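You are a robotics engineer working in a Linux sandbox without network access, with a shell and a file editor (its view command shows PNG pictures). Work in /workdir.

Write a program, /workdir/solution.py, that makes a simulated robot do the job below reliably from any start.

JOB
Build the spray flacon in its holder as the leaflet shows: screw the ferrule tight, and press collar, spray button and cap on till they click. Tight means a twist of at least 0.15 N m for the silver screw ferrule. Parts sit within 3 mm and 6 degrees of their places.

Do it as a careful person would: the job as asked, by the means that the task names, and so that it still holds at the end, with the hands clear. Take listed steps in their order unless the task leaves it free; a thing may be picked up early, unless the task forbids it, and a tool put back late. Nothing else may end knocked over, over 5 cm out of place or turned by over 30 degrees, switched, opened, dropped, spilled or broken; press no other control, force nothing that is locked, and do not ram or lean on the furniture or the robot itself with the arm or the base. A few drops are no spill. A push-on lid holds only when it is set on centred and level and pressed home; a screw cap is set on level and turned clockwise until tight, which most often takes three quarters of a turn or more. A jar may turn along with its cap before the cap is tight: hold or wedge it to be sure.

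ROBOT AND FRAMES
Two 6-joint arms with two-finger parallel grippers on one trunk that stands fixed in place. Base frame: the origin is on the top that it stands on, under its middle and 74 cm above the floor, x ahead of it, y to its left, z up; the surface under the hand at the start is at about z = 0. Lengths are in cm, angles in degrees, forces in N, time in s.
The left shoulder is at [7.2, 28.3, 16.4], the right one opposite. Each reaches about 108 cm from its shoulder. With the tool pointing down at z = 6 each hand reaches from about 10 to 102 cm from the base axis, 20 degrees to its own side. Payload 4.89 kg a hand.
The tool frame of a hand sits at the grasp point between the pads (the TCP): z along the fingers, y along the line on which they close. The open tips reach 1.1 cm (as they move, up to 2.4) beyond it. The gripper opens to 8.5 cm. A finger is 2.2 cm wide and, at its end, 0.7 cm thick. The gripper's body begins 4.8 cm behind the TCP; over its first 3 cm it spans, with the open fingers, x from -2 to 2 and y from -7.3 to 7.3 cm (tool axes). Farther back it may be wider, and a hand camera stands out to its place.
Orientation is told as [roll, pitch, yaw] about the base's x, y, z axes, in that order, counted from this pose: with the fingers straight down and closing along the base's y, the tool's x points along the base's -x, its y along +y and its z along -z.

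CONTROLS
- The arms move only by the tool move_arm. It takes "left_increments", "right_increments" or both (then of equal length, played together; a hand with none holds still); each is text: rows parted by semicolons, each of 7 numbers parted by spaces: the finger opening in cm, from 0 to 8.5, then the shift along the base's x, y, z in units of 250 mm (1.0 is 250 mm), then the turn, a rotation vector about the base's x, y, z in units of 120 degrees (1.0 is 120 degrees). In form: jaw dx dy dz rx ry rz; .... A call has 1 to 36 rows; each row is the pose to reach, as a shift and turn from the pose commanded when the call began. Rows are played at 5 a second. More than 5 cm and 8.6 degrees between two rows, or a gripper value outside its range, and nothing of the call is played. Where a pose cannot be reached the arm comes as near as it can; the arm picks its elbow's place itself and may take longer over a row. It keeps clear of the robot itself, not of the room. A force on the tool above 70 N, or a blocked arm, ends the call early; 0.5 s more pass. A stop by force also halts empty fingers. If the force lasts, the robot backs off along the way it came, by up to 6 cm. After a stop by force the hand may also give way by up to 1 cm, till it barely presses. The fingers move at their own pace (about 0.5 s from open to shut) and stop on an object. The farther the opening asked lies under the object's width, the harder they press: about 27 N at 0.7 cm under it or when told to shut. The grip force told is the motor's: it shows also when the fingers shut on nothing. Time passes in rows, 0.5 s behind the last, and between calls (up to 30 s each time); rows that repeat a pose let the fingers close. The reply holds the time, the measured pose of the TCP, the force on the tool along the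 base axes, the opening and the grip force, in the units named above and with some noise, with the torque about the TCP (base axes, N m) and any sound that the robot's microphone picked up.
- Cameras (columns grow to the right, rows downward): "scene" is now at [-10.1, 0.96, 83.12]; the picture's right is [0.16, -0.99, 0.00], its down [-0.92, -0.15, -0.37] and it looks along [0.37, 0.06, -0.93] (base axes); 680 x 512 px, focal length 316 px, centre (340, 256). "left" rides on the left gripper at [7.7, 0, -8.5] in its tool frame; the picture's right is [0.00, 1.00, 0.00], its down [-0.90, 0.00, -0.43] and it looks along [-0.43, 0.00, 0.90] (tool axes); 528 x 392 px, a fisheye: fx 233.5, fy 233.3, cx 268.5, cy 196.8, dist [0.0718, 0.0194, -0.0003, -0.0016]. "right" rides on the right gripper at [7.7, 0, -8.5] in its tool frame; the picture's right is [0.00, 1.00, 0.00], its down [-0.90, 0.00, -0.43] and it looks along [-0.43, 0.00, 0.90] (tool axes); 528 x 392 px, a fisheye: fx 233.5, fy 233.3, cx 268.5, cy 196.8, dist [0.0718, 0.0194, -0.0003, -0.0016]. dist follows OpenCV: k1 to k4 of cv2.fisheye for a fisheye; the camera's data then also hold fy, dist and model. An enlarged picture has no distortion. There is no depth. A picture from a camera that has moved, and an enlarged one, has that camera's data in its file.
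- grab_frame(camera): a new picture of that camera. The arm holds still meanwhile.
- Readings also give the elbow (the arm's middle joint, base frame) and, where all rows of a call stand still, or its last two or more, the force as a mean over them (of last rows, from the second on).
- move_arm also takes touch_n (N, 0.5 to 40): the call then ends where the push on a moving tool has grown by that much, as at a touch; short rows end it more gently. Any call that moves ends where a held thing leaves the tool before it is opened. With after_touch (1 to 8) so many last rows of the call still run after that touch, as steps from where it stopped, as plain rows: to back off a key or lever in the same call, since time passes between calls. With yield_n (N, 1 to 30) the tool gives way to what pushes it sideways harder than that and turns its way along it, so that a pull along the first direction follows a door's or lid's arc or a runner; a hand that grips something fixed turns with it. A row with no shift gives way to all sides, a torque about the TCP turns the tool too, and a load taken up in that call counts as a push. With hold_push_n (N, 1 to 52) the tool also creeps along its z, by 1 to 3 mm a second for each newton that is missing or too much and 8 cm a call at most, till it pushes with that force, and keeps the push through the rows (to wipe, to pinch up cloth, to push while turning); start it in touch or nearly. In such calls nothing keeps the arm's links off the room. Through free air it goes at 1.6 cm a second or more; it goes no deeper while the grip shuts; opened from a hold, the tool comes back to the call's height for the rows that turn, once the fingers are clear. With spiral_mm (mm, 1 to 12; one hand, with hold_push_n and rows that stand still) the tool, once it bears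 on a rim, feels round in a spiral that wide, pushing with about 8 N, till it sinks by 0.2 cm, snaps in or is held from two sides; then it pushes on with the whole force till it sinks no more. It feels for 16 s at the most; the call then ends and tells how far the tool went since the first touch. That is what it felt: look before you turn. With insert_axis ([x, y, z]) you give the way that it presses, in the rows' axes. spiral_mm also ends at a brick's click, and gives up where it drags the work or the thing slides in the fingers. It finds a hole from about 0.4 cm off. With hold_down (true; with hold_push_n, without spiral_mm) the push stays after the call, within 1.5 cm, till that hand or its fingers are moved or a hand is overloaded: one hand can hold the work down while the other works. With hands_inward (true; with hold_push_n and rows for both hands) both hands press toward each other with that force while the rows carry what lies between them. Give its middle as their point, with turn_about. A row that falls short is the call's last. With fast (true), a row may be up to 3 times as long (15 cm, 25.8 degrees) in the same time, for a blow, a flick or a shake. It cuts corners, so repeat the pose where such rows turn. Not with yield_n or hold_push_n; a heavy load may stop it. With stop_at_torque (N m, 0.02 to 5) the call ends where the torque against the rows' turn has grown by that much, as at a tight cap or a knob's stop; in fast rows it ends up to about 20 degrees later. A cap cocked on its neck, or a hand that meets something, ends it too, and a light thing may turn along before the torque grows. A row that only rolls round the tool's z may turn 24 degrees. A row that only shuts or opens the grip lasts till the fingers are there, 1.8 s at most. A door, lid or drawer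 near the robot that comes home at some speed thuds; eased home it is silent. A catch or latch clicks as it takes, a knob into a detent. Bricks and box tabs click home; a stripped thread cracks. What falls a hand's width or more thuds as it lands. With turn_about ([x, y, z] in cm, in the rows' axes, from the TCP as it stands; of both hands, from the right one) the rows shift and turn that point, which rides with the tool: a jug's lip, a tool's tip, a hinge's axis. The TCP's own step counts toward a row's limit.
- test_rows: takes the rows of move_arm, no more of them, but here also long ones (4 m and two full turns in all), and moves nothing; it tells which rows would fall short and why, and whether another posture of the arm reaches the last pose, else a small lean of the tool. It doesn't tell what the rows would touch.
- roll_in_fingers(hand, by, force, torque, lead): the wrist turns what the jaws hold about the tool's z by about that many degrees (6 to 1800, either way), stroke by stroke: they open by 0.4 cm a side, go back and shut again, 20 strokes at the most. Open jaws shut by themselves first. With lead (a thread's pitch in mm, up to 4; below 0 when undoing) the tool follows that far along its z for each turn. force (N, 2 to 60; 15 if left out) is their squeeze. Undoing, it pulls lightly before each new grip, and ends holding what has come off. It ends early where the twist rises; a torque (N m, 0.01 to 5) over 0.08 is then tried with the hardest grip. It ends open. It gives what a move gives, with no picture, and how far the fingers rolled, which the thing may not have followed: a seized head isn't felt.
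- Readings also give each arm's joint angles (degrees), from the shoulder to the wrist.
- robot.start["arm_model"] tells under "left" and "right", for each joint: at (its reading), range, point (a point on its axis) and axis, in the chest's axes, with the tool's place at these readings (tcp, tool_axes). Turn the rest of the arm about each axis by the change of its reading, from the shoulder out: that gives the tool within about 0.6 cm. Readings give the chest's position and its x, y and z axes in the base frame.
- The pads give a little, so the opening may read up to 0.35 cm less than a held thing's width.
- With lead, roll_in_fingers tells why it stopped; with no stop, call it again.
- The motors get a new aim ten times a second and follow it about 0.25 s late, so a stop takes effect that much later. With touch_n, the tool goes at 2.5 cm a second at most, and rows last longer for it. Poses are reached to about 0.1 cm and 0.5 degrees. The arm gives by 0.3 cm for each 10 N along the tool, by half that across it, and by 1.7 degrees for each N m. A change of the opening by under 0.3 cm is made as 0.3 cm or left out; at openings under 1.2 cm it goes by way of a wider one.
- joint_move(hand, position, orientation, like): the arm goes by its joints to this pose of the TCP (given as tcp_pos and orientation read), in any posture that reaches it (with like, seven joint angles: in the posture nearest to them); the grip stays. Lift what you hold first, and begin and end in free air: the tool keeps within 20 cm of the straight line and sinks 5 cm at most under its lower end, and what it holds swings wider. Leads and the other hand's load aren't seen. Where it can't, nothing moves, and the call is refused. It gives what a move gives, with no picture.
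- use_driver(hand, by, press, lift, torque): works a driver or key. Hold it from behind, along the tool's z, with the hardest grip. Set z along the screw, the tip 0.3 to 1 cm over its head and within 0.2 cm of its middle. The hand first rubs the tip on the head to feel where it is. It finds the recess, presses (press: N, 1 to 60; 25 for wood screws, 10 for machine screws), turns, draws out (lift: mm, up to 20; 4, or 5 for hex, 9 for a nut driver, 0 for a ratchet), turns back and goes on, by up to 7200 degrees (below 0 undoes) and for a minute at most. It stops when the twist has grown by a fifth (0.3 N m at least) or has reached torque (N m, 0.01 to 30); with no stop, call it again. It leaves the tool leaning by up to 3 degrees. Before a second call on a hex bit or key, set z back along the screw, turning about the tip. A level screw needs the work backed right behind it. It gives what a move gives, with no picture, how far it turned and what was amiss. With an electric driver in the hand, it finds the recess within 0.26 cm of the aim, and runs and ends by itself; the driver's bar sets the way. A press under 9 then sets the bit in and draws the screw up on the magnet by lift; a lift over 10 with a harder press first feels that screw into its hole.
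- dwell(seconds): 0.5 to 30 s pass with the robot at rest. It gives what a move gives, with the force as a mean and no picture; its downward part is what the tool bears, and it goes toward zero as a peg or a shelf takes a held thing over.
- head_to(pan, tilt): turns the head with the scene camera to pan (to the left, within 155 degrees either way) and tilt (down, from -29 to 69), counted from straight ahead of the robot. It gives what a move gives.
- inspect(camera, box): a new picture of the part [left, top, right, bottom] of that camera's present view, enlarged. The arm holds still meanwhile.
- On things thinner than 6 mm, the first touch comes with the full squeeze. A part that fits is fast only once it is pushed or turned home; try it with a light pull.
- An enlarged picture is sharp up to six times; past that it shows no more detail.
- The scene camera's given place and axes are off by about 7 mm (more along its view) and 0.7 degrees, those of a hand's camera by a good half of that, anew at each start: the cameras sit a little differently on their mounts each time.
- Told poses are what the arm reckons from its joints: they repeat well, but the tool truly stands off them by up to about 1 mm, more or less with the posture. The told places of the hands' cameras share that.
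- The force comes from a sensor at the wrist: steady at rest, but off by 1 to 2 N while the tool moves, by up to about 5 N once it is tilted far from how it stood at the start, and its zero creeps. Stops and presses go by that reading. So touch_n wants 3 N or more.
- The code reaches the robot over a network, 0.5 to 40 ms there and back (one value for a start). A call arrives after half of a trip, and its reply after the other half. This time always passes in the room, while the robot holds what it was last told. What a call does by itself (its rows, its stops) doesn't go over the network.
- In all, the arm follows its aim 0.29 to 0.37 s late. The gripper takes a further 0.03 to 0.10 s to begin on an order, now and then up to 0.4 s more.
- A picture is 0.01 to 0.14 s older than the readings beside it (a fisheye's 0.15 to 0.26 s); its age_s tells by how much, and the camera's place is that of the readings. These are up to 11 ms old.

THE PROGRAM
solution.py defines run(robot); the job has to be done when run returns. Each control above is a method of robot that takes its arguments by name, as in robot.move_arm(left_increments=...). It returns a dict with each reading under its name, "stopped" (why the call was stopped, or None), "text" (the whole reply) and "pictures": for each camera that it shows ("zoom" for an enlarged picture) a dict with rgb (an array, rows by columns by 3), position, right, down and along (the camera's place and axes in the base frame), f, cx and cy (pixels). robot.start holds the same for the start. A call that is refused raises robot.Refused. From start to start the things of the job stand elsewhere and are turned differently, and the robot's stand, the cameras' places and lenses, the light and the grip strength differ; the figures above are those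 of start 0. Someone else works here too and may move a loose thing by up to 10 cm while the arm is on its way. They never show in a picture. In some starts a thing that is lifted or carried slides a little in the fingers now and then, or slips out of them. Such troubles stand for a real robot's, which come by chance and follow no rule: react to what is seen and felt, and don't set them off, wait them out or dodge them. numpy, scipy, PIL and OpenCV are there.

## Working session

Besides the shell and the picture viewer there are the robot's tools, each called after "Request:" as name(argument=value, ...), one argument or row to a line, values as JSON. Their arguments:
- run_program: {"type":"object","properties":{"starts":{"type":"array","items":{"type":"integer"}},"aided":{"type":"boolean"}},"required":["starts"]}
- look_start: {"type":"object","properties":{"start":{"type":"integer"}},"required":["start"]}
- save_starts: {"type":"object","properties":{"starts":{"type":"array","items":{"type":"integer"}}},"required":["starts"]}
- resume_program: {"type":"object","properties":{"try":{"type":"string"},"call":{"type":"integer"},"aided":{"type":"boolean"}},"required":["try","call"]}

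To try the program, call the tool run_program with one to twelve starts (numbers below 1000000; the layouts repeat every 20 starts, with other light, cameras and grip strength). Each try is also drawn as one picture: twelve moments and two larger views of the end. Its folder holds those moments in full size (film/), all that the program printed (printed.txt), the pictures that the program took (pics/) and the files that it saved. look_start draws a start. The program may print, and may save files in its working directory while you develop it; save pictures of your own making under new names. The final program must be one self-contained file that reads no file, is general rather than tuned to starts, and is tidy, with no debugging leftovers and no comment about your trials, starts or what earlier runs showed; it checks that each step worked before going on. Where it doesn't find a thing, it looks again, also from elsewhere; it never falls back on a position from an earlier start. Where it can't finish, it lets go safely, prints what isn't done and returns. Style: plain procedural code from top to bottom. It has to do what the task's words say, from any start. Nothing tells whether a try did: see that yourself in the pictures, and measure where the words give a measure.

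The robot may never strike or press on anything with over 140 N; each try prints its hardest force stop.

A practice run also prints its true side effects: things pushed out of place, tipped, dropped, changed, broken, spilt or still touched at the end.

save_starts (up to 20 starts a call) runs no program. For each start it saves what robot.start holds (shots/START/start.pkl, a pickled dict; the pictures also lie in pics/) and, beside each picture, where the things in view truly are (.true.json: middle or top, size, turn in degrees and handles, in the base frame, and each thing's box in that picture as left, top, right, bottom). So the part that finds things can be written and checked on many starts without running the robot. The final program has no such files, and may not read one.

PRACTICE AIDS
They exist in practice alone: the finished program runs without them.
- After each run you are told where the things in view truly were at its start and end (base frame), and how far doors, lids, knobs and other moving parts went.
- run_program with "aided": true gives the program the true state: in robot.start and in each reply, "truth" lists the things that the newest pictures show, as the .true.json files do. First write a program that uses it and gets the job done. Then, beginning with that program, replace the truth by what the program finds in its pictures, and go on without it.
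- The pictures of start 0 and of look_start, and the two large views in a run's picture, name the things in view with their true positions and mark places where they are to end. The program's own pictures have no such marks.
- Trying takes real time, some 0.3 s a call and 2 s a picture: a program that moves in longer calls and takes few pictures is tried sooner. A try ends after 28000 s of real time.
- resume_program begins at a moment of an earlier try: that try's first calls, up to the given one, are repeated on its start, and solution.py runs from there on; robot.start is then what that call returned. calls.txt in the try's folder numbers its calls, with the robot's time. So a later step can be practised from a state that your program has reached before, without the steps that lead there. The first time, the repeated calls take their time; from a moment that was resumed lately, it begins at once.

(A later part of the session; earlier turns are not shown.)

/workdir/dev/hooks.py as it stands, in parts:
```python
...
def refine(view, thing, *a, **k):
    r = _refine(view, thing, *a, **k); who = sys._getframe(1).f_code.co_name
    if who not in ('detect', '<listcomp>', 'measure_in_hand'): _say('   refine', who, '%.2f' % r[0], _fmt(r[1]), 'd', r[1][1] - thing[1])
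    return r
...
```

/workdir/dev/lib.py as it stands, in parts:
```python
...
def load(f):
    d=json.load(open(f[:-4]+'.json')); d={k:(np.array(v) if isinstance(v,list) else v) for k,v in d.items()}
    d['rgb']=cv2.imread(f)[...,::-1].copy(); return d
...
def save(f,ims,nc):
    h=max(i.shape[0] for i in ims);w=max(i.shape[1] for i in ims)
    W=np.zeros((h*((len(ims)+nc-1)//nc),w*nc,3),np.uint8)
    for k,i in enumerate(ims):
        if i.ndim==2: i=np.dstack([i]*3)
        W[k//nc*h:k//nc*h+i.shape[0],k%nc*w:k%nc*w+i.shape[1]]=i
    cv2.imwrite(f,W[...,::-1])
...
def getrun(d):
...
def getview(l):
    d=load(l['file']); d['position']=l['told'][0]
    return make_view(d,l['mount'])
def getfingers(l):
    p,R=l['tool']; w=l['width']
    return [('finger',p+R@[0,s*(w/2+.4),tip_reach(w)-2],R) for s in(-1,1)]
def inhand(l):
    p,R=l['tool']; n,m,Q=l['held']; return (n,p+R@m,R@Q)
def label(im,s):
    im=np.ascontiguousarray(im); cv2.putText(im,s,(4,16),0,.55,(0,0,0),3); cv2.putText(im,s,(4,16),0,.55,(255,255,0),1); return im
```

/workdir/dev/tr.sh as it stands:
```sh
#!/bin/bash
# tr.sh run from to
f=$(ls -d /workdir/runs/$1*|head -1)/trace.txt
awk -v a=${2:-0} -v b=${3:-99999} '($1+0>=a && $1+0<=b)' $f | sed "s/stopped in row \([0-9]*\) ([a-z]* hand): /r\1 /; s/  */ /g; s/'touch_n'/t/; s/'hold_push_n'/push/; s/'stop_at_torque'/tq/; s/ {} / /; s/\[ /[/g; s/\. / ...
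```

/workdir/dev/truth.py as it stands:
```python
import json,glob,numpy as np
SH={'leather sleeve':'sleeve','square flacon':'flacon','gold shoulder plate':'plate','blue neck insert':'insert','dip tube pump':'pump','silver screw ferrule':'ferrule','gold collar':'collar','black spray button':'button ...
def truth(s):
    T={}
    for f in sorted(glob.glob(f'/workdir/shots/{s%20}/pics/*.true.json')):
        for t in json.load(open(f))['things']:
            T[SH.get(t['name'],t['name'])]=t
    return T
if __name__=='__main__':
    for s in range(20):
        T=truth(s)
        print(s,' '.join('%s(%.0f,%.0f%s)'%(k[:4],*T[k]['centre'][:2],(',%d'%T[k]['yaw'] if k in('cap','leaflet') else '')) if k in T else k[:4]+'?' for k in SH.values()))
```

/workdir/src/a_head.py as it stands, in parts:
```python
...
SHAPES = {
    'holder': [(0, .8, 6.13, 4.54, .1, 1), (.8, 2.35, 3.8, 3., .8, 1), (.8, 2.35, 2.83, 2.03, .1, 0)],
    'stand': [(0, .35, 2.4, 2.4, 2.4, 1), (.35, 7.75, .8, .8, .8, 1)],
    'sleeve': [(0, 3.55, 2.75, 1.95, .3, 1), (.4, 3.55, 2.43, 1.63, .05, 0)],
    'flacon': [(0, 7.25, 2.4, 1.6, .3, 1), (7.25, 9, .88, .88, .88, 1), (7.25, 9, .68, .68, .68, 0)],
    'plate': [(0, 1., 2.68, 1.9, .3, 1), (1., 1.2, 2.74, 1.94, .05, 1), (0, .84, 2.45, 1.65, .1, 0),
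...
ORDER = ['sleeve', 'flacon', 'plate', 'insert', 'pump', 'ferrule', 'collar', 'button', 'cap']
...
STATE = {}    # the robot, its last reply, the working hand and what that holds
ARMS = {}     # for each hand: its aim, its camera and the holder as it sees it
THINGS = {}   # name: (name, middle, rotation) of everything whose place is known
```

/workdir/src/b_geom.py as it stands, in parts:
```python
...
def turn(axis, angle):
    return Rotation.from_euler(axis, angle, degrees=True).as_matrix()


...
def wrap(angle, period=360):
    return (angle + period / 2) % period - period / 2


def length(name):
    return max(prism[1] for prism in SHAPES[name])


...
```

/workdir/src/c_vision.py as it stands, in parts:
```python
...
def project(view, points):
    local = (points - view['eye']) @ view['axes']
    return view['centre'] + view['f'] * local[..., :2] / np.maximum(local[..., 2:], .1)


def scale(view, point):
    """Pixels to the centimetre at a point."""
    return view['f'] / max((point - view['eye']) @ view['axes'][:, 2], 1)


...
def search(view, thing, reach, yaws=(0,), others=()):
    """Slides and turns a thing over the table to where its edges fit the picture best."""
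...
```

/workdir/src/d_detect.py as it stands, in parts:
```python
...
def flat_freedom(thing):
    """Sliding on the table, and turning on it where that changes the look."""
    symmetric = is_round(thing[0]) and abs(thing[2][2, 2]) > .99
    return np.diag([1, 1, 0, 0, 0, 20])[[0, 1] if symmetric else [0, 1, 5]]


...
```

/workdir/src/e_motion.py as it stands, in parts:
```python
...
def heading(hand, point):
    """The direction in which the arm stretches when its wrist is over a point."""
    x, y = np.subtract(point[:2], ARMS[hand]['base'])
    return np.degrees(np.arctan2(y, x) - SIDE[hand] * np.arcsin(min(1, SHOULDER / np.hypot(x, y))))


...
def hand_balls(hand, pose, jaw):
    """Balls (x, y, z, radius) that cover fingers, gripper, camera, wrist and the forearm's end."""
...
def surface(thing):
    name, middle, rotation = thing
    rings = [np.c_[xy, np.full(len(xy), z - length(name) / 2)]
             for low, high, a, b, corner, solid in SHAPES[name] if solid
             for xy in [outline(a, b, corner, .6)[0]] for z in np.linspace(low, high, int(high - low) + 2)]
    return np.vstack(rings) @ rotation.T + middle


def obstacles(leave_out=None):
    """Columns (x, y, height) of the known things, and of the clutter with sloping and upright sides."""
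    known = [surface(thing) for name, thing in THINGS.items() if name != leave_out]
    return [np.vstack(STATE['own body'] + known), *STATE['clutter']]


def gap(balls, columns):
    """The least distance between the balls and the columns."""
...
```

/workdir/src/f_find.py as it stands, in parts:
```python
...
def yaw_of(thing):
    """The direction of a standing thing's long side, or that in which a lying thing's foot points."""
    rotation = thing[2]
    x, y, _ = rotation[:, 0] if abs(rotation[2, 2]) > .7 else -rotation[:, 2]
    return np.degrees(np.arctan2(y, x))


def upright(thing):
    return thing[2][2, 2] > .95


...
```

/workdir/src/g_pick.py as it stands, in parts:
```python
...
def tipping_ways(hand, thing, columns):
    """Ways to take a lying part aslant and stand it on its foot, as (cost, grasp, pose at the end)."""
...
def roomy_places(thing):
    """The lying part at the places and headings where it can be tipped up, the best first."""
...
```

View /workdir/pics/t11.png

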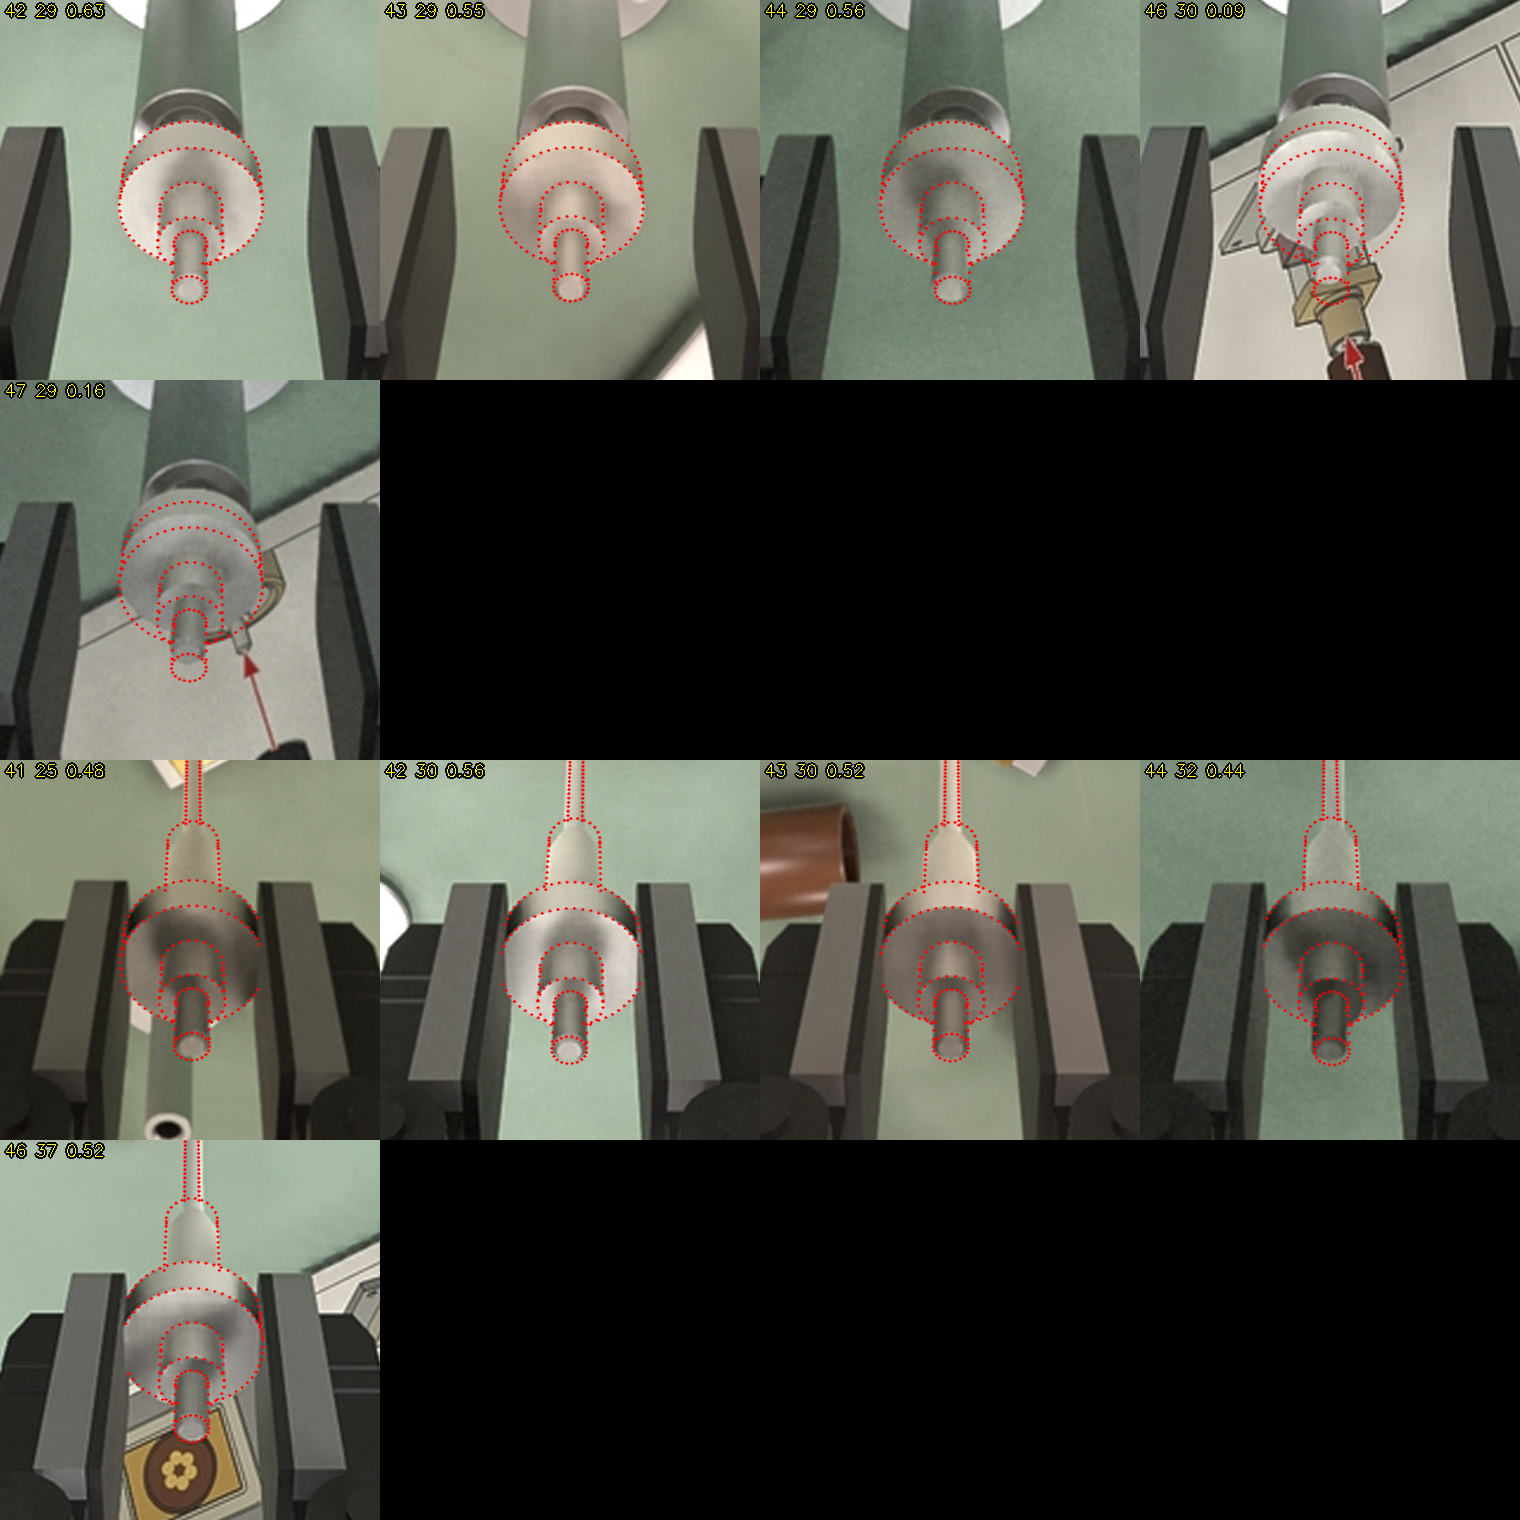

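```bash
cd /workdir && cat > dev/t12.py <<'E'
exec(open('/workdir/dev/lib.py').read())
for run in sys.argv[1].split(','):
    L=getrun(run); n=0
    for i,l in enumerate(L):
        nxt=next((n for n in ORDER if n not in l['built']),None)
        if nxt!='pump' or l['who'] not in('approach','between_fingers'): continue
        n+=1
        if n>2: break
        v=getview(l); p,R=l['tool']; F=getfingers(l)
        st=l['things']['stand']; SH=SHAPES['stand']; SHAPES['stand']=[SH[0],(.35,7.75,.01,.01,.01,0)]
        s1,t1=refine(v,st,flat_freedom(st),F); SHAPES['stand']=SH
        th=('pump',np.r_[t1[1][:2],5.75],np.eye(3))
        s2,t2=refine(v,search(v,th,.5,others=[t1]+F)[1],flat_freedom(st),[t1]+F)
        tr=[x['centre'] for x in l['truth'] or [] if 'pump' in x['name']]
        print(run,i,l['who'][:8],l['hand'],'base %.2f'%s1,t1[1][:2],'top %.2f'%s2,t2[1][:2],'diff in tool',((t2[1]-th[1])@R)[:2],tr,np.round(l['mount'],2))
E
python dev/t12.py 018_start41,019_start42,019_start43,019_start44,019_start46,019_start47; for r in 019_start43 019_start46 019_start47; do echo $r; grep -B1 "sink" runs/$r/trace.txt | grep " mv " | sed 's/  */ /g' | cut -c1-150; done
```

```text
018_start41 24 approach right base 0.58 [42.079 20.58 ] top 0.69 [41.929 20.514] diff in tool [0.153 0.059] [[42.0, 20.5, 5.8]] [ 0.03  0.09  0.2  -0.   -0.34 -0.39]
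019_start42 28 approach right base 0.44 [37.215 10.405] top 0.68 [36.978 10.517] diff in tool [-0.114  0.236] [[37.0, 10.5, 5.8]] [ 0.25 -0.29 -0.25  0.04 -0.07  0.06]
019_start42 29 between_ right base 0.50 [37.058 10.692] top 0.63 [36.97  10.528] diff in tool [0.164 0.089] [[37.0, 10.5, 5.8]] [ 0.25 -0.29 -0.25  0.04 -0.07  0.06]
019_start43 28 approach left base 0.50 [36.986 20.555] top 0.73 [36.854 20.449] diff in tool [-0.167  0.026] [[37.0, 20.5, 5.8]] [ 0.02  0.08  0.2  -0.37  0.4  -0.04]
019_start43 29 between_ left base 0.54 [36.896 20.432] top 0.55 [36.844 20.427] diff in tool [-0.047 -0.022] [[37.0, 20.5, 5.8]] [ 0.02  0.08  0.2  -0.37  0.4  -0.04]
019_start44 28 approach left base 0.33 [37.116 10.819] top 0.66 [37.012 10.401] diff in tool [-0.418 -0.103] [[37.0, 10.5, 5.8]] [-0.07 -0.29 -0.04  0.56 -0.25  0.19]
019_start44 29 between_ left base 0.52 [37.064 10.292] top 0.61 [36.988 10.385] diff in tool [ 0.094 -0.075] [[37.0, 10.5, 5.8]] [-0.07 -0.29 -0.04  0.56 -0.25  0.19]
019_start46 29 approach right base 0.54 [47.241 10.349] top 0.69 [47.028 10.359] diff in tool [ 0.189 -0.099] [[47.0, 10.5, 5.8]] [-0.01 -0.42 -0.73 -0.26  0.22 -0.06]
019_start46 30 between_ right base 0.56 [47.198 10.36 ] top 0.65 [46.989 10.38 ] diff in tool [ 0.191 -0.088] [[47.0, 10.5, 5.8]] [-0.01 -0.42 -0.73 -0.26  0.22 -0.06]
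019_start47 28 approach left base 0.56 [47.118 15.523] top 0.70 [46.898 15.535] diff in tool [ 0.197 -0.098] [[47.0, 15.5, 5.8]] [ 0.02 -0.01 -0.26  0.14 -0.08 -0.16]
019_start47 29 between_ left base 0.55 [47.144 15.513] top 0.54 [46.953 15.515] diff in tool [ 0.166 -0.094] [[47.0, 15.5, 5.8]] [ 0.02 -0.01 -0.26  0.14 -0.08 -0.16]
019_start43
 88.6 mv l [ 27.96 6.43 4.38 -90.13 0. ] {'touch_n': 5} STOP [28.0, 6.42, 5.0] [-0.1, 0.0, -90.3] F [0.2, 0.3, 1.5] T -0.01 w 3.88 38.3 ['stopped in r
 108.5 mv l [ 27.95 6.56 7.42 -89.04 0. ] {'touch_n': 5} STOP [27.97, 6.49, 8.05] [0.2, 0.0, -88.8] F [-0.3, 0.4, 1.4] T -0.01 w 3.19 39.0 ['stopped i
 129.0 mv l [ 28.01 6.49 9.05 -177.79 0. ] {'touch_n': 5} STOP [27.98, 6.45, 9.7] [0.0, 0.0, -177.7] F [-0.5, 0.5, 1.0] T -0.02 w 5.53 38.8 ['stopped 
 146.2 mv l [ 27.97 6.46 11.96 -150. 0. ] {'touch_n': 5} STOP [27.97, 6.41, 12.55] [0.0, 0.0, -149.9] F [0.3, 0.5, 2.5] T 0.02 w 1.84 38.6 ['stopped i
 168.9 mv l [ 27.97 6.45 12.54 -150. 0. ] {'touch_n': 5} STOP [28.01, 6.45, 13.14] [0.0, 0.0, -149.9] F [0.6, 0.2, 1.6] T -0.02 w 1.81 38.9 ['stopped 
 193.9 mv l [ 28.02 6.52 12.25 110.34 0. ] {'touch_n': 5} STOP [28.02, 6.45, 12.87] [-0.1, 0.0, 110.3] F [-0.4, 1.2, 2.3] T -0.01 w 2.32 38.8 ['stoppe
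 265.2 mv l [ 27.93 6.55 11.12 -60. 0. ] {'touch_n': 5} STOP [27.95, 6.49, 11.7] [0.1, 0.0, -59.8] F [1.1, 0.5, 2.4] T 0.0 w 3.0 38.9 ['stopped in row
 290.0 mv l [28.05 6.5 14.59 72.93 0. ] {'touch_n': 5} STOP [28.06, 6.5, 15.09] [-0.1, 0.2, 72.8] F [0.0, 0.8, 2.0] T -0.01 w 1.37 38.9 ['stopped in r
019_start46
 91.6 mv l [ 37.99 -3.5 4.26 -89.68 0. ] {'touch_n': 5} STOP [38.04, -3.54, 4.97] [0.0, -0.2, -89.4] F [0.1, -0.3, 1.0] T 0.01 w 3.92 28.4 ['stopped i
 112.2 mv l [ 38.07 -3.49 7.41 -88.62 0. ] {'touch_n': 5} STOP [38.05, -3.51, 8.04] [-0.1, 0.0, -88.8] F [-0.4, 0.0, 0.8] T 0.0 w 3.2 27.7 ['stopped i
 132.4 mv l [ 38.05 -3.58 9.53 -87.1 0. ] {'touch_n': 5} STOP [38.03, -3.59, 10.3] [0.0, 0.0, -86.9] F [-1.0, -0.1, 1.6] T -0.02 w 3.89 27.9 ['stopped
 170.7 mv r [ 38.05 -3.52 11.91 -90. 0. ] {'touch_n': 5} STOP [38.1, -3.55, 12.52] [-0.2, 0.1, -89.8] F [0.3, 0.6, 0.9] T -0.01 w 1.76 27.2 ['stopped 
 215.0 mv r [ 38.16 -3.59 12.56 -30. 0. ] {'touch_n': 5} STOP [38.18, -3.53, 13.11] [0.1, 0.1, -29.9] F [-0.3, 0.0, 1.4] T -0.01 w 1.8 27.5 ['stopped 
 239.3 mv r [ 38.03 -3.51 12.09 184.88 0. ] {'touch_n': 5} STOP [38.03, -3.51, 12.69] [-0.3, 0.3, -174.8] F [0.8, 0.1, 1.1] T -0.01 w 2.3 28.0 ['stopp
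 327.5 mv l [38.01 -3.45 11.16 90. 0. ] {'touch_n': 5} STOP [38.09, -3.48, 11.68] [-0.1, 0.2, 90.0] F [-0.4, 0.0, 1.1] T 0.02 w 2.99 27.4 ['stopped in
 375.4 mv l [ 38.1 -3.37 14.71 -154.34 0. ] {'touch_n': 5} STOP [38.1, -3.41, 15.14] [-0.1, 0.2, -154.6] F [-0.4, -0.1, 1.8] T 0.02 w 1.37 27.8 ['stop
 425.9 mv l [ 38.03 -3.47 13.68 -33.74 0. ] {'touch_n': 5} STOP [38.09, -3.49, 14.23] [-0.2, -0.2, -33.8] F [0.2, 0.3, 0.9] T 0.0 w 3.85 27.7 ['stoppe
019_start47
 91.8 mv l [ 37.99 1.54 4.31 -89.99 0. ] {'touch_n': 5} STOP [37.99, 1.52, 5.01] [0.0, -0.2, -90.1] F [0.1, -0.1, 1.2] T 0.01 w 3.89 36.6 ['stopped in
 112.9 mv l [ 38.01 1.46 7.41 -89.12 0. ] {'touch_n': 5} STOP [38.02, 1.45, 8.06] [0.1, 0.1, -89.0] F [-0.3, -0.1, 1.1] T 0.01 w 3.21 37.0 ['stopped i
 133.4 mv l [ 38.01 1.49 9.42 -87.94 0. ] {'touch_n': 5} STOP [38.03, 1.47, 9.99] [-0.1, 0.1, -87.9] F [-0.6, 0.0, 1.1] T 0.01 w 3.89 36.7 ['stopped i
 152.1 mv l [ 38.05 1.51 11.9 -30. 0. ] {'touch_n': 5} STOP [38.11, 1.47, 12.52] [0.1, -0.1, -30.1] F [0.0, -0.1, 0.7] T 0.02 w 1.81 37.3 ['stopped in
```

```bash
cd /workdir && cat dev/dims.py; cat > dev/t13.py <<'E'
exec(open('/workdir/dev/lib.py').read())
V=[]
for run in '018_start41,019_start42,019_start43,019_start44,019_start46,019_start47'.split(','):
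    for i,l in enumerate(getrun(run)):
        nxt=next((n for n in ORDER if n not in l['built']),None)
        if nxt=='pump' and l['who']=='approach':
            v=getview(l); F=getfingers(l); st=l['things']['stand']
            th=('pump',np.r_[st[1][:2],5.75],np.eye(3))
            t2=refine(v,search(v,th,.6,others=[st]+F)[1],flat_freedom(st),[st]+F)[1]
            V.append((v,F+[t2],t2)); break
for h in (.2,.3,.4,.5):
  row=[]
  for r in (2.1,2.15,2.2,2.25,2.3,2.4,2.5,2.6):
    SHAPES['stand']=[(0,h,r,r,r,1),(h,7.75,.8,.8,.8,1)]
    row.append(np.mean([refine(v,('stand',np.r_[t[1][:2],3.875],np.eye(3)),np.diag([1,1,0,0,0,0])[:2],F)[0] for v,F,t in V]))
  print(h,np.round(row,2))
E
python dev/t13.py
```

```text
# fits prism dimensions to logged close pictures
from lib import *
def cases(runs,name):
    out=[]
    for d in runs:
        L=getrun(d)
        for i,l in enumerate(L):
            todo=[n for n in ORDER if n not in l['built']]
            cur=todo[0] if todo else None
            if cur!=name: continue
            F=getfingers(l)
            if l['who'] in('approach','find_mark','between_fingers') and name in l['things']:
                t=l['things'][name]; out.append([f'{d}:{i}',getview(l),t,F+[x for k,x in l['things'].items() if k not in(name,'stand')],'table'])
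            if l['who']=='check_seat':
                h=l['things']['holder']
                st=lambda n:(n,np.r_[h[1][:2]+l['lean'][0],SEATS[n]+length(n)/2],h[2])
                out.append([f'{d}:{i}',getview(l),st(name),F+[st(n) for n in l['built']]+[h],'seat'])
    return out
def fitxy(c):
    s,t=refine(c[1],c[2],flat_freedom(c[2]),c[3]); c[2]=t; return s
def cost(C):
    tot=0
    for _,v,t,o,_k in C:
        pts,tan=edges(t,v['eye'],o); px=project(v,pts); n=normals(v,pts,tan)
        f=bend_map(v,.02*scale(v,t[1])); 
        if 'mag' not in v:
            soft=cv2.GaussianBlur(v['root'],(0,0),1.2); g=cv2.Sobel(soft,cv2.CV_32F,1,0)/8,cv2.Sobel(soft,cv2.CV_32F,0,1)/8; v['mag']=g
        q=px.astype(np.float32)[None]
        gx,gy=[cv2.remap(g,q[...,0],q[...,1],cv2.INTER_LINEAR)[0] for g in v['mag']]
        m=np.linalg.norm(gx*n[:,:1]+gy*n[:,1:],axis=1)
        tot+=np.sqrt(m).mean()
    return tot/len(C)
if __name__=='__main__':
    name=sys.argv[1]; runs=sys.argv[2].split(',')
    C=cases(runs,name)
    for c in C:
        c[2]=search(c[1],c[2],.4,others=c[3])[1]
    print([(c[0],c[4],round(fitxy(c),2)) for c in C],cost(C))
    S=[list(p) for p in SHAPES[name]]
    def put():
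        for p in S:
            if is_r: p[3]=p[4]=p[2]
        SHAPES[name]=[tuple(p) for p in S]
    is_r=is_round(name); top=length(name)
    for it in range(3):
        for k,p in enumerate(S):
            rnd=p[2]==p[3]
            for j in ((0,1,2) if rnd else (0,1,2,3,4)):
                if j<2 and (p[j]==0 or p[j]==top): continue
                v0=p[j]; best=(-1,v0)
                for d in (0,-.015,.015,-.03,.03,-.06,.06):
                    p[j]=round(v0+d*(2 if j in(0,1,4) else 1),3)
                    if p[j]<=0 or p[1]>top or p[0]>=p[1]: continue
                    if rnd: p[3]=p[4]=p[2]
                    put(); c=cost(C)-(0 if d==0 else .001)
                    if c>best[0]: best=(c,p[j])
                p[j]=best[1]
                if rnd: p[3]=p[4]=p[2]
                put()
        for kind in('table','seat'):
            G=[c for c in C if c[4]==kind]
            if not G: continue
            res=[]
            for dz in np.arange(-.3,.31,.05):
                H=[[c[0],c[1],shifted(c[2],np.r_[(c[2][1]-c[1]['eye'])/(c[2][1]-c[1]['eye'])[2]*dz,0,0,0]),c[3],kind] for c in G]
                [fitxy(h) for h in H]; res.append(cost(H))
            if it==2: print(kind,'dz best',np.arange(-.3,.31,.05)[np.argmax(res)].round(2),np.round(res,3))
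        print([round(fitxy(c),2) for c in C],round(cost(C),3),SHAPES[name])
0.2 [0.46 0.52 0.59 0.68 0.79 0.85 0.67 0.66]
0.3 [0.47 0.53 0.61 0.7  0.82 0.78 0.65 0.67]
0.4 [0.43 0.53 0.62 0.73 0.83 0.77 0.63 0.67]
0.5 [0.36 0.47 0.62 0.78 0.84 0.78 0.63 0.67]
```

```bash
cd /workdir && cat > dev/t14.py <<'E'
exec(open('/workdir/dev/lib.py').read())
ims=[]
for run in sys.argv[1].split(','):
    for i,l in enumerate(getrun(run)):
        nxt=next((n for n in ORDER if n not in l['built']),None)
        if nxt=='button' and l['who'] in sys.argv[2].split(','):
            v=getview(l)
            th=inhand(l) if l['held'] else l['things']['button']
            u=project(v,th[1]); h=1.3*scale(v,th[1]); k=250/(2*h)
            im=cv2.resize(v['rgb'],None,fx=k,fy=k,interpolation=cv2.INTER_CUBIC); x,y=(u*k).astype(int)
            im=cv2.copyMakeBorder(im,125,125,125,125,0)[y:y+250,x:x+250]
            im=(255*(im/255)**.7).astype(np.uint8)
            tr=[x for x in l['truth'] or [] if 'button' in x['name']]
            cam=np.degrees(np.arctan2(*(v['eye']-th[1])[1::-1]))
            ims.append(label(im,'%s %d %s %s'%(run[-2:],i,l['who'][:5],'%.0f'%wrap(tr[0]['yaw']-90-cam) if tr else '')))
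save('/workdir/pics/t14.png',ims,min(6,len(ims)))
E
python dev/t14.py 018_start41,019_start42,019_start43,019_start44,019_start46 find_mark,between_fingers,measure_in_hand,check_seat
```

```text
(no output)
```

View /workdir/pics/t14.png

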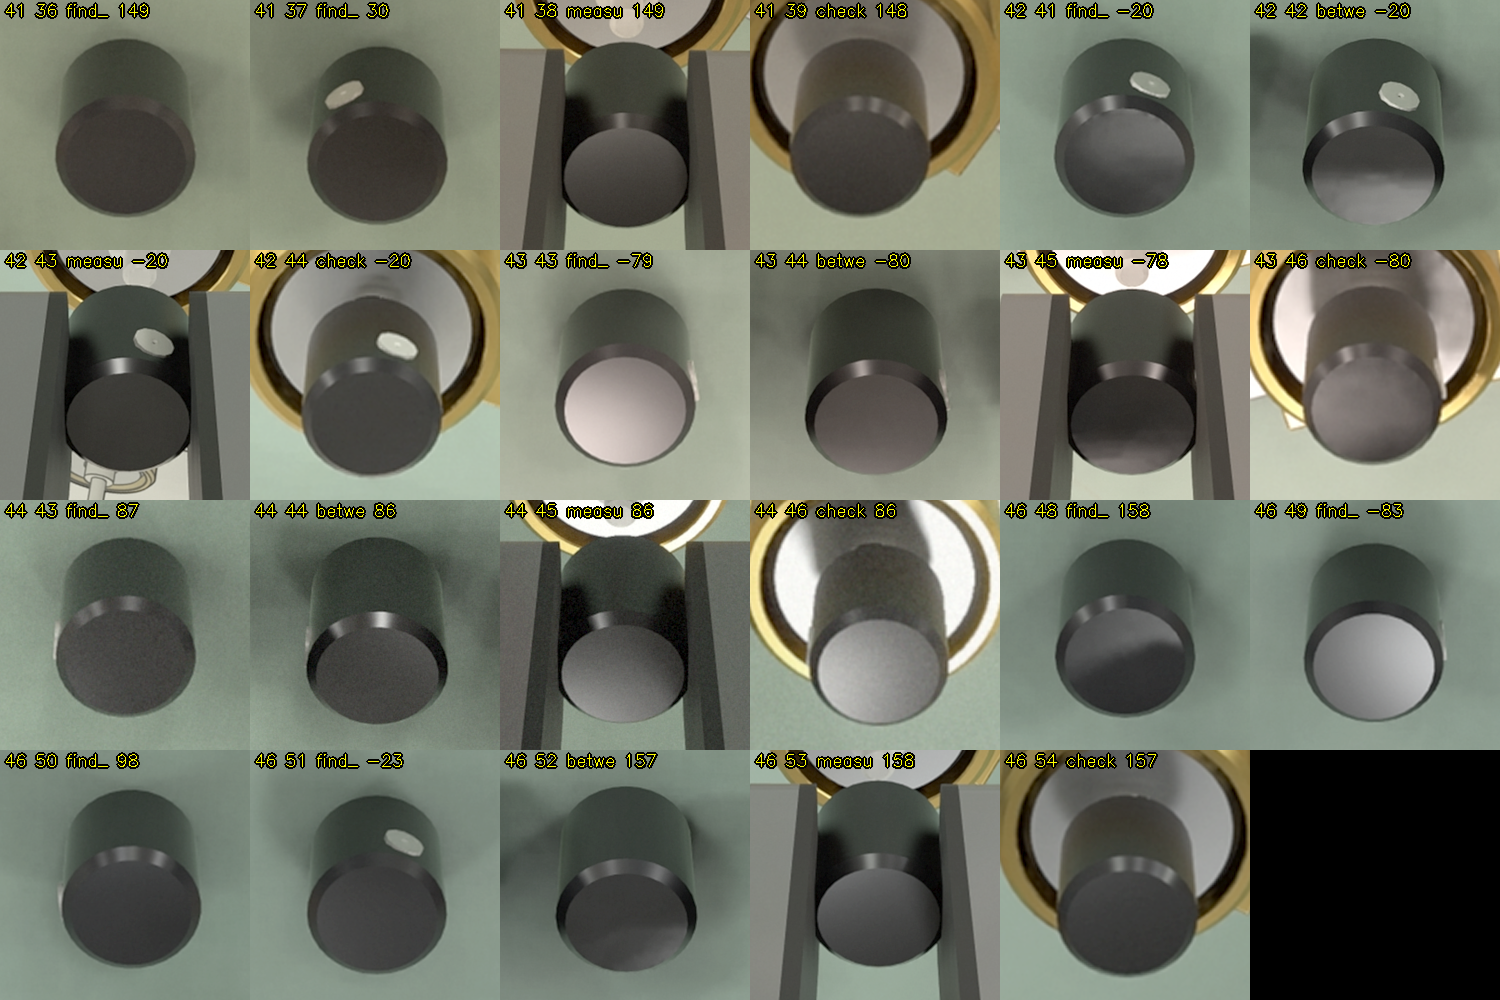

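```bash
cd /workdir && dev/tr.sh 019_start42 290 999 | grep -v " mv " | tail -22 | cut -c1-140; dev/tr.sh 019_start43 290 999 | grep -v " mv " | tail -12 | cut -c1-140; cat > dev/t15.py <<'E'
exec(open('/workdir/dev/lib.py').read())
def state(run,i=-1):
    d=glob.glob(f'/workdir/runs/{run}*')[0]; D=pickle.load(open(d+'/log.pkl','rb')); l=D['log'][i]
    THINGS.clear(); THINGS.update(l['things']); STATE.update(clutter=D['clutter'],hand=l['hand'],built=l['built'],held=None,lean=l['lean'])
    ARMS.update(left=dict(base=np.array([6.,41.6]),pose=np.zeros(5)),right=dict(base=np.array([6.,-41.6]),pose=np.zeros(5)))
    feet = [('mast', (0, 0))] + [('arm base', ARMS[hand]['base']) for hand in ARMS]
    STATE['own body'] = [surface((name, np.r_[xy, length(name) / 2], np.eye(3))) for name, xy in feet]
def px(p): return int(390-6*p[1]),int(450-6*p[0])
def draw():
    im=np.full((510,780,3),255,np.uint8); C=obstacles()
    for c,col in ((C[2],0),(C[1],1),(C[0],2)):
        for p in c:
            g=int(230-p[2]*8); colr=[(g,g,255),(255,g,g),(0,150,0)][col]
            x,y=px(p); r=[3,2,1][col]; cv2.rectangle(im,(x-r,y-r),(x+r-1,y+r-1),colr,-1)
    return im
if __name__=='__main__':
  ims=[]
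  for run in sys.argv[1].split(','):
    state(run); im=draw()
    if 'cap' in THINGS and not upright(THINGS['cap']):
        t0=time.time(); P=roomy_places(THINGS['cap']); print(run,len(P),time.time()-t0)
        for c,laid,g,e in P: cv2.circle(im,px(laid[1]),5,(0,0,0),1)
    ims.append(label(im,run))
  save('/workdir/pics/t15.png',ims,2)
E
python dev/t15.py 019_start42,019_start43,019_start45,019_start47
```

```text
 316.8 refine between_fingers 0.79 button@[18.06 -29.25 0.66] y-112.1 t0.0 d [0.01 0.03 0]
 319.1 pick_up (button) -> True
 322.8 look #43 measure_in_hand
 322.8 in hand button@[27.97 -3.53 15.03] y179.7 t0.1 d [-0.02 0.05 -0.01] dyaw 0.0 above 2.17 [([27.9, -3.6, 15.1], 0)]
 328.2 sink (button) -> True
 328.2 find_seat (button, 21.65) -> True
 330.0 press_home () -> True
 330.0 put_on (button) -> True
 332.6 look #44 check_seat
 332.6 refine check_seat 0.79 button@[28.07 -3.54 12.86] y89.7 t0.0 d [0.08 -0.01 0]
 332.6 check_seat (button) -> True
 332.6 unreachable left [28.92 -40.69 2.99 42.94 0]
 332.6 choose_grasp (cap@[28.92 -40.69 1.95] y42.9 t90.0) -> ([28.92 -40.69 2.99 -137.06 0], 3.90)
 338.5 look #45 approach
 338.5 refine sight 0.78 cap@[28.81 -40.71 1.95] y43.7 t90.0 d [0.01 -0.02 0]
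 338.5 sight (view, cap) -> cap@[28.81 -40.71 1.95] y43.7 t90.0
 340.1 look #46 foot_end_checked
 340.1 refine foot_end_checked 0.72 cap@[28.82 -40.7 1.95] y44.4 t90.0 d [0.01 0 0]
 340.1 foot_end_checked (cap@[28.81 -40.71 1.95] y43.7 t90.0) -> cap@[28.82 -40.7 1.95] y44.4 t90.0
 340.1 unreachable left [20.63 -26.76 15.48 -67.09 -30]
 340.1 unreachable left [25.83 16.74 12.9 51.09 60]
 340.1 unreachable left [19.79 9.26 15.48 51.09 -30]
 291.5 press_home () -> True
 291.5 put_on (button) -> True
 293.9 look #46 check_seat
 293.9 refine check_seat 0.75 button@[28.01 6.48 12.86] y91.9 t0.0 d [0.04 -0.03 0]
 293.9 check_seat (button) -> True
 293.9 choose_grasp (cap@[16.68 6.77 1.95] y127.2 t90.0) -> ([16.68 6.77 2.99 -52.77 0], 3.90)
 298.8 look #47 approach
 298.8 refine sight 0.52 cap@[16.52 6.67 1.95] y127.8 t90.0 d [0.06 0.01 0]
 298.8 sight (view, cap) -> cap@[16.52 6.67 1.95] y127.8 t90.0
 300.3 look #48 foot_end_checked
 300.3 refine foot_end_checked 0.66 cap@[16.44 6.8 1.95] y-52.8 t90.0 d [-0.08 0.13 0]
 300.3 foot_end_checked (cap@[16.52 6.67 1.95] y127.8 t90.0) -> cap@[16.44 6.8 1.95] y-52.8 t90.0
019_start42 3 1.067234992980957
019_start43 0 0.887962818145752
019_start45 0 0.7699358463287354
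019_start47 31 0.7816803455352783
```

View /workdir/pics/t15.png

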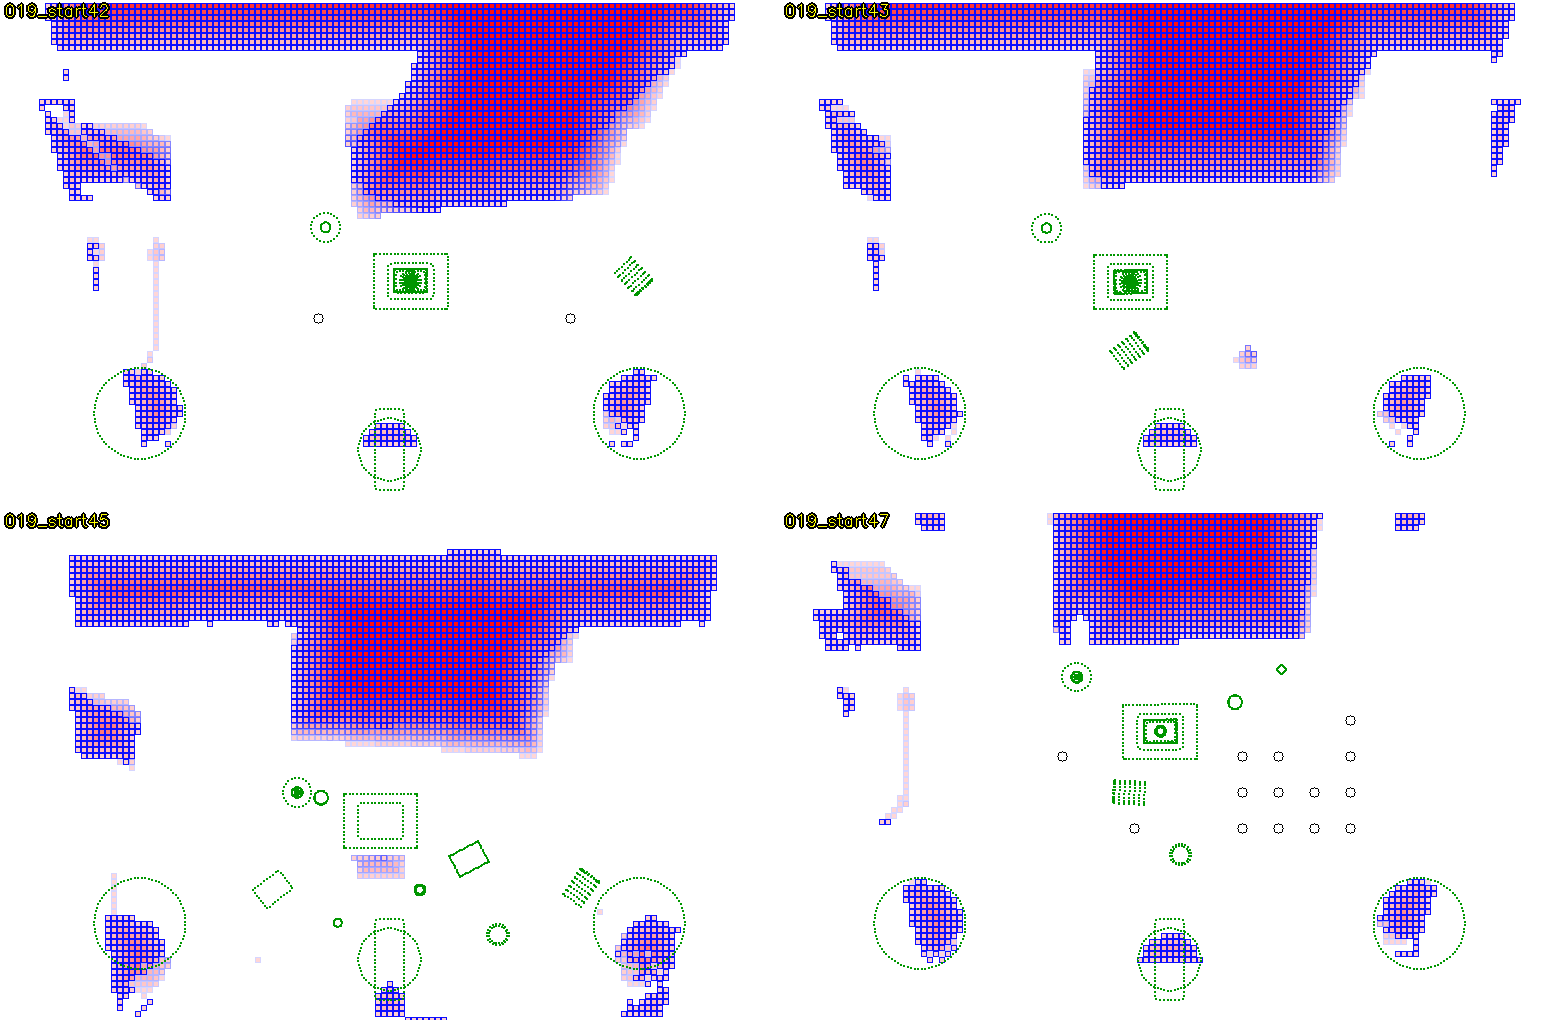

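```bash
cd /workdir && cat > dev/t16.py <<'E'
exec(open('/workdir/dev/t15.py').read().split("if __name__")[0])
state('019_start43'); th=THINGS['cap']; C=obstacles('cap')
for hand in ('left','right'):
 for x,y in ((28,24),(28,-18),(34,-24),(34,30),(22,-12)):
  for yaw in (0,90,180,270):
    laid='cap',np.array([x,y,1.95]),turn('z',heading(hand,(x,y))+yaw-yaw_of(th))@th[2]
    for c,g,e in tipping_ways(hand,laid,C):
        out=[]
        for p in (g,e):
            B=hand_balls(hand,p,5.3)
            for k,cc in enumerate(C[:2]):
                gs=[gap(b[None],cc) for b in B]; j=np.argmin(gs)
                if gs[j]<1.2: out.append('p%d k%d ball%d/%d %s gap %.1f'%(p[4],k,j,len(B),np.round(B[j,:3]),gs[j]))
        print(hand[0],x,y,yaw,'%.2f'%c,out)
E
python dev/t16.py | cut -c1-200 | head -70
```

```text
l 28 24 0 29.33 ['p-30 k0 ball33/36 [ 8. 35. 19.] gap -4.6', 'p60 k0 ball26/36 [38. 22.  9.] gap -2.2']
l 28 24 90 13.69 ['p-30 k0 ball29/36 [26. 11.  7.] gap 0.1', 'p60 k0 ball35/36 [13. 47. 26.] gap -1.9']
l 28 24 90 11.83 ['p60 k0 ball27/36 [25. 10.  9.] gap -2.4']
l 28 24 180 30.64 ['p60 k0 ball26/36 [39. 22.  8.] gap -2.5', 'p-30 k0 ball33/36 [ 8. 34. 20.] gap -4.7']
l 28 24 270 13.00 ['p-30 k0 ball34/36 [17. 46. 27.] gap 0.4', 'p60 k0 ball28/36 [25.  8. 13.] gap -1.9']
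l 28 24 270 14.67 ['p60 k0 ball35/36 [13. 47. 25.] gap -2.9', 'p-30 k0 ball29/36 [26. 12.  9.] gap 0.8']
l 28 -18 0 4.44 ['p-30 k0 ball34/36 [27.  8. 19.] gap 0.3', 'p60 k1 ball34/36 [ 48. -25.  25.] gap 1.0']
l 28 -18 90 6.14 ['p60 k1 ball31/36 [46. -6. 16.] gap -1.8']
l 28 -18 90 6.90 ['p60 k0 ball31/36 [  9. -30.  15.] gap -0.7']
l 28 -18 180 2.37 ['p60 k1 ball34/36 [ 49. -26.  23.] gap 0.7']
l 28 -18 270 5.02 ['p60 k0 ball31/36 [ 10. -30.  16.] gap -0.2']
l 28 -18 270 8.17 ['p60 k1 ball31/36 [47. -6. 15.] gap -3.0']
l 34 -24 0 3.60 ['p60 k1 ball35/36 [ 50. -24.  27.] gap 0.0']
l 34 -24 90 10.75 ['p60 k1 ball31/36 [ 52. -12.  16.] gap -4.8']
l 34 -24 90 12.95 ['p60 k0 ball31/36 [ 15. -37.  15.] gap -2.1', 'p-30 k1 ball29/36 [ 44. -17.   9.] gap 0.8']
l 34 -24 180 4.06 ['p60 k1 ball35/36 [ 50. -25.  25.] gap -0.4']
l 34 -24 270 11.80 ['p-30 k1 ball29/36 [ 45. -17.   7.] gap -0.1', 'p60 k0 ball31/36 [ 16. -36.  16.] gap -1.4']
l 34 -24 270 10.46 ['p60 k1 ball31/36 [ 53. -11.  15.] gap -4.6']
l 34 30 0 18.86 ['p-30 k0 ball33/36 [12. 35. 19.] gap -4.2']
l 34 30 90 8.39 ['p-30 k0 ball29/36 [35. 17.  7.] gap 0.7', 'p60 k0 ball35/36 [13. 50. 26.] gap -0.7']
l 34 30 90 11.39 ['p60 k0 ball26/36 [35. 19.  8.] gap -2.3']
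l 34 30 180 17.30 ['p-30 k0 ball33/36 [12. 35. 20.] gap -3.6']
l 34 30 270 12.17 ['p-30 k0 ball35/36 [11. 45. 29.] gap 0.7', 'p60 k0 ball26/36 [35. 20.  9.] gap -1.9']
l 34 30 270 10.99 ['p60 k0 ball35/36 [13. 50. 24.] gap -1.0', 'p-30 k0 ball29/36 [35. 18.  9.] gap 0.3']
l 22 -12 0 2.47 ['p-30 k1 ball22/36 [ 16. -12.   5.] gap 0.6']
l 22 -12 90 1.78 []
l 22 -12 90 4.38 ['p60 k1 ball25/36 [ 14. -13.   6.] gap -1.0']
l 22 -12 180 2.23 ['p-30 k1 ball22/36 [ 17. -12.   7.] gap 0.8']
l 22 -12 270 3.13 ['p60 k1 ball25/36 [ 15. -13.   7.] gap -0.3']
l 22 -12 270 1.96 []
r 28 24 0 0.32 []
r 28 24 90 23.15 ['p-30 k0 ball29/36 [39. 18.  7.] gap 0.4', 'p60 k0 ball31/36 [ 9. 35. 16.] gap -4.8']
r 28 24 90 21.95 ['p60 k0 ball26/36 [37. 19.  8.] gap -2.9', 'p60 k1 ball34/36 [50. -3. 19.] gap -3.9']
r 28 24 180 0.55 []
r 28 24 270 19.02 ['p60 k0 ball26/36 [37. 19.  9.] gap -2.5', 'p60 k1 ball34/36 [49. -3. 21.] gap -2.9']
r 28 24 270 24.33 ['p60 k0 ball31/36 [ 8. 35. 15.] gap -4.2', 'p60 k1 ball31/36 [ 8. 35. 15.] gap 0.3', 'p-30 k0 ball29/36 [38. 18.  9.] gap -0.1']
r 28 -18 0 27.36 ['p-30 k0 ball34/36 [ 13. -39.  19.] gap -4.6', 'p60 k1 ball31/36 [ 48. -10.  16.] gap -3.1']
r 28 -18 90 3.28 ['p-30 k0 ball35/36 [ 15. -42.  28.] gap 0.4']
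r 28 -18 90 0.89 ['p60 k0 ball35/36 [ 19. -46.  24.] gap 0.9']
r 28 -18 180 28.66 ['p60 k1 ball31/36 [49. -9. 15.] gap -4.4', 'p-30 k0 ball34/36 [ 13. -38.  20.] gap -4.4']
r 28 -18 270 0.54 ['p60 k0 ball35/36 [ 18. -46.  26.] gap 1.0']
r 28 -18 270 0.76 []
r 34 -24 0 28.71 ['p-30 k0 ball34/36 [ 14. -40.  19.] gap -4.3', 'p60 k1 ball31/36 [ 56. -21.  16.] gap -4.6']
r 34 -24 90 2.49 ['p-30 k0 ball35/36 [ 15. -45.  28.] gap 0.6']
r 34 -24 90 0.00 []
r 34 -24 180 26.31 ['p60 k1 ball31/36 [ 56. -21.  15.] gap -4.5', 'p-30 k0 ball34/36 [ 15. -40.  20.] gap -3.6']
r 34 -24 270 0.00 []
r 34 -24 270 0.59 []
r 34 30 0 6.25 ['p-30 k0 ball33/36 [28.  8. 19.] gap 0.3', 'p60 k1 ball31/36 [45. 49. 16.] gap -0.1']
r 34 30 90 19.68 ['p-30 k0 ball10/36 [35. 23.  8.] gap 1.1', 'p-30 k1 ball34/36 [49.  7. 25.] gap -1.0', 'p60 k0 ball31/36 [15. 41. 16.] gap -3.3']
r 34 30 90 17.25 ['p60 k0 ball23/36 [37. 21.  6.] gap -1.0', 'p60 k1 ball33/36 [51.  7. 19.] gap -4.6']
r 34 30 180 5.85 ['p60 k1 ball31/36 [46. 49. 15.] gap -1.5']
r 34 30 270 16.48 ['p60 k0 ball23/36 [37. 22.  7.] gap -0.7', 'p60 k1 ball34/36 [55.  3. 20.] gap -4.8']
r 34 30 270 20.06 ['p60 k0 ball31/36 [15. 42. 15.] gap -3.9', 'p-30 k1 ball34/36 [48.  7. 26.] gap -0.1']
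r 22 -12 0 18.01 ['p-30 k0 ball34/36 [ 13. -36.  19.] gap -3.8']
r 22 -12 90 4.58 ['p-30 k0 ball35/36 [ 16. -39.  28.] gap 0.8', 'p60 k1 ball4/36 [ 16. -12.   5.] gap 0.1']
r 22 -12 90 1.25 ['p-30 k1 ball22/36 [ 17. -13.   7.] gap 0.8']
r 22 -12 180 15.77 ['p-30 k0 ball34/36 [ 14. -36.  20.] gap -3.0']
r 22 -12 270 2.13 ['p-30 k1 ball22/36 [ 16. -12.   5.] gap 0.2']
r 22 -12 270 5.02 ['p60 k0 ball28/36 [11.  2. 11.] gap 0.9', 'p60 k1 ball4/36 [ 15. -11.   3.] gap -0.4']
```

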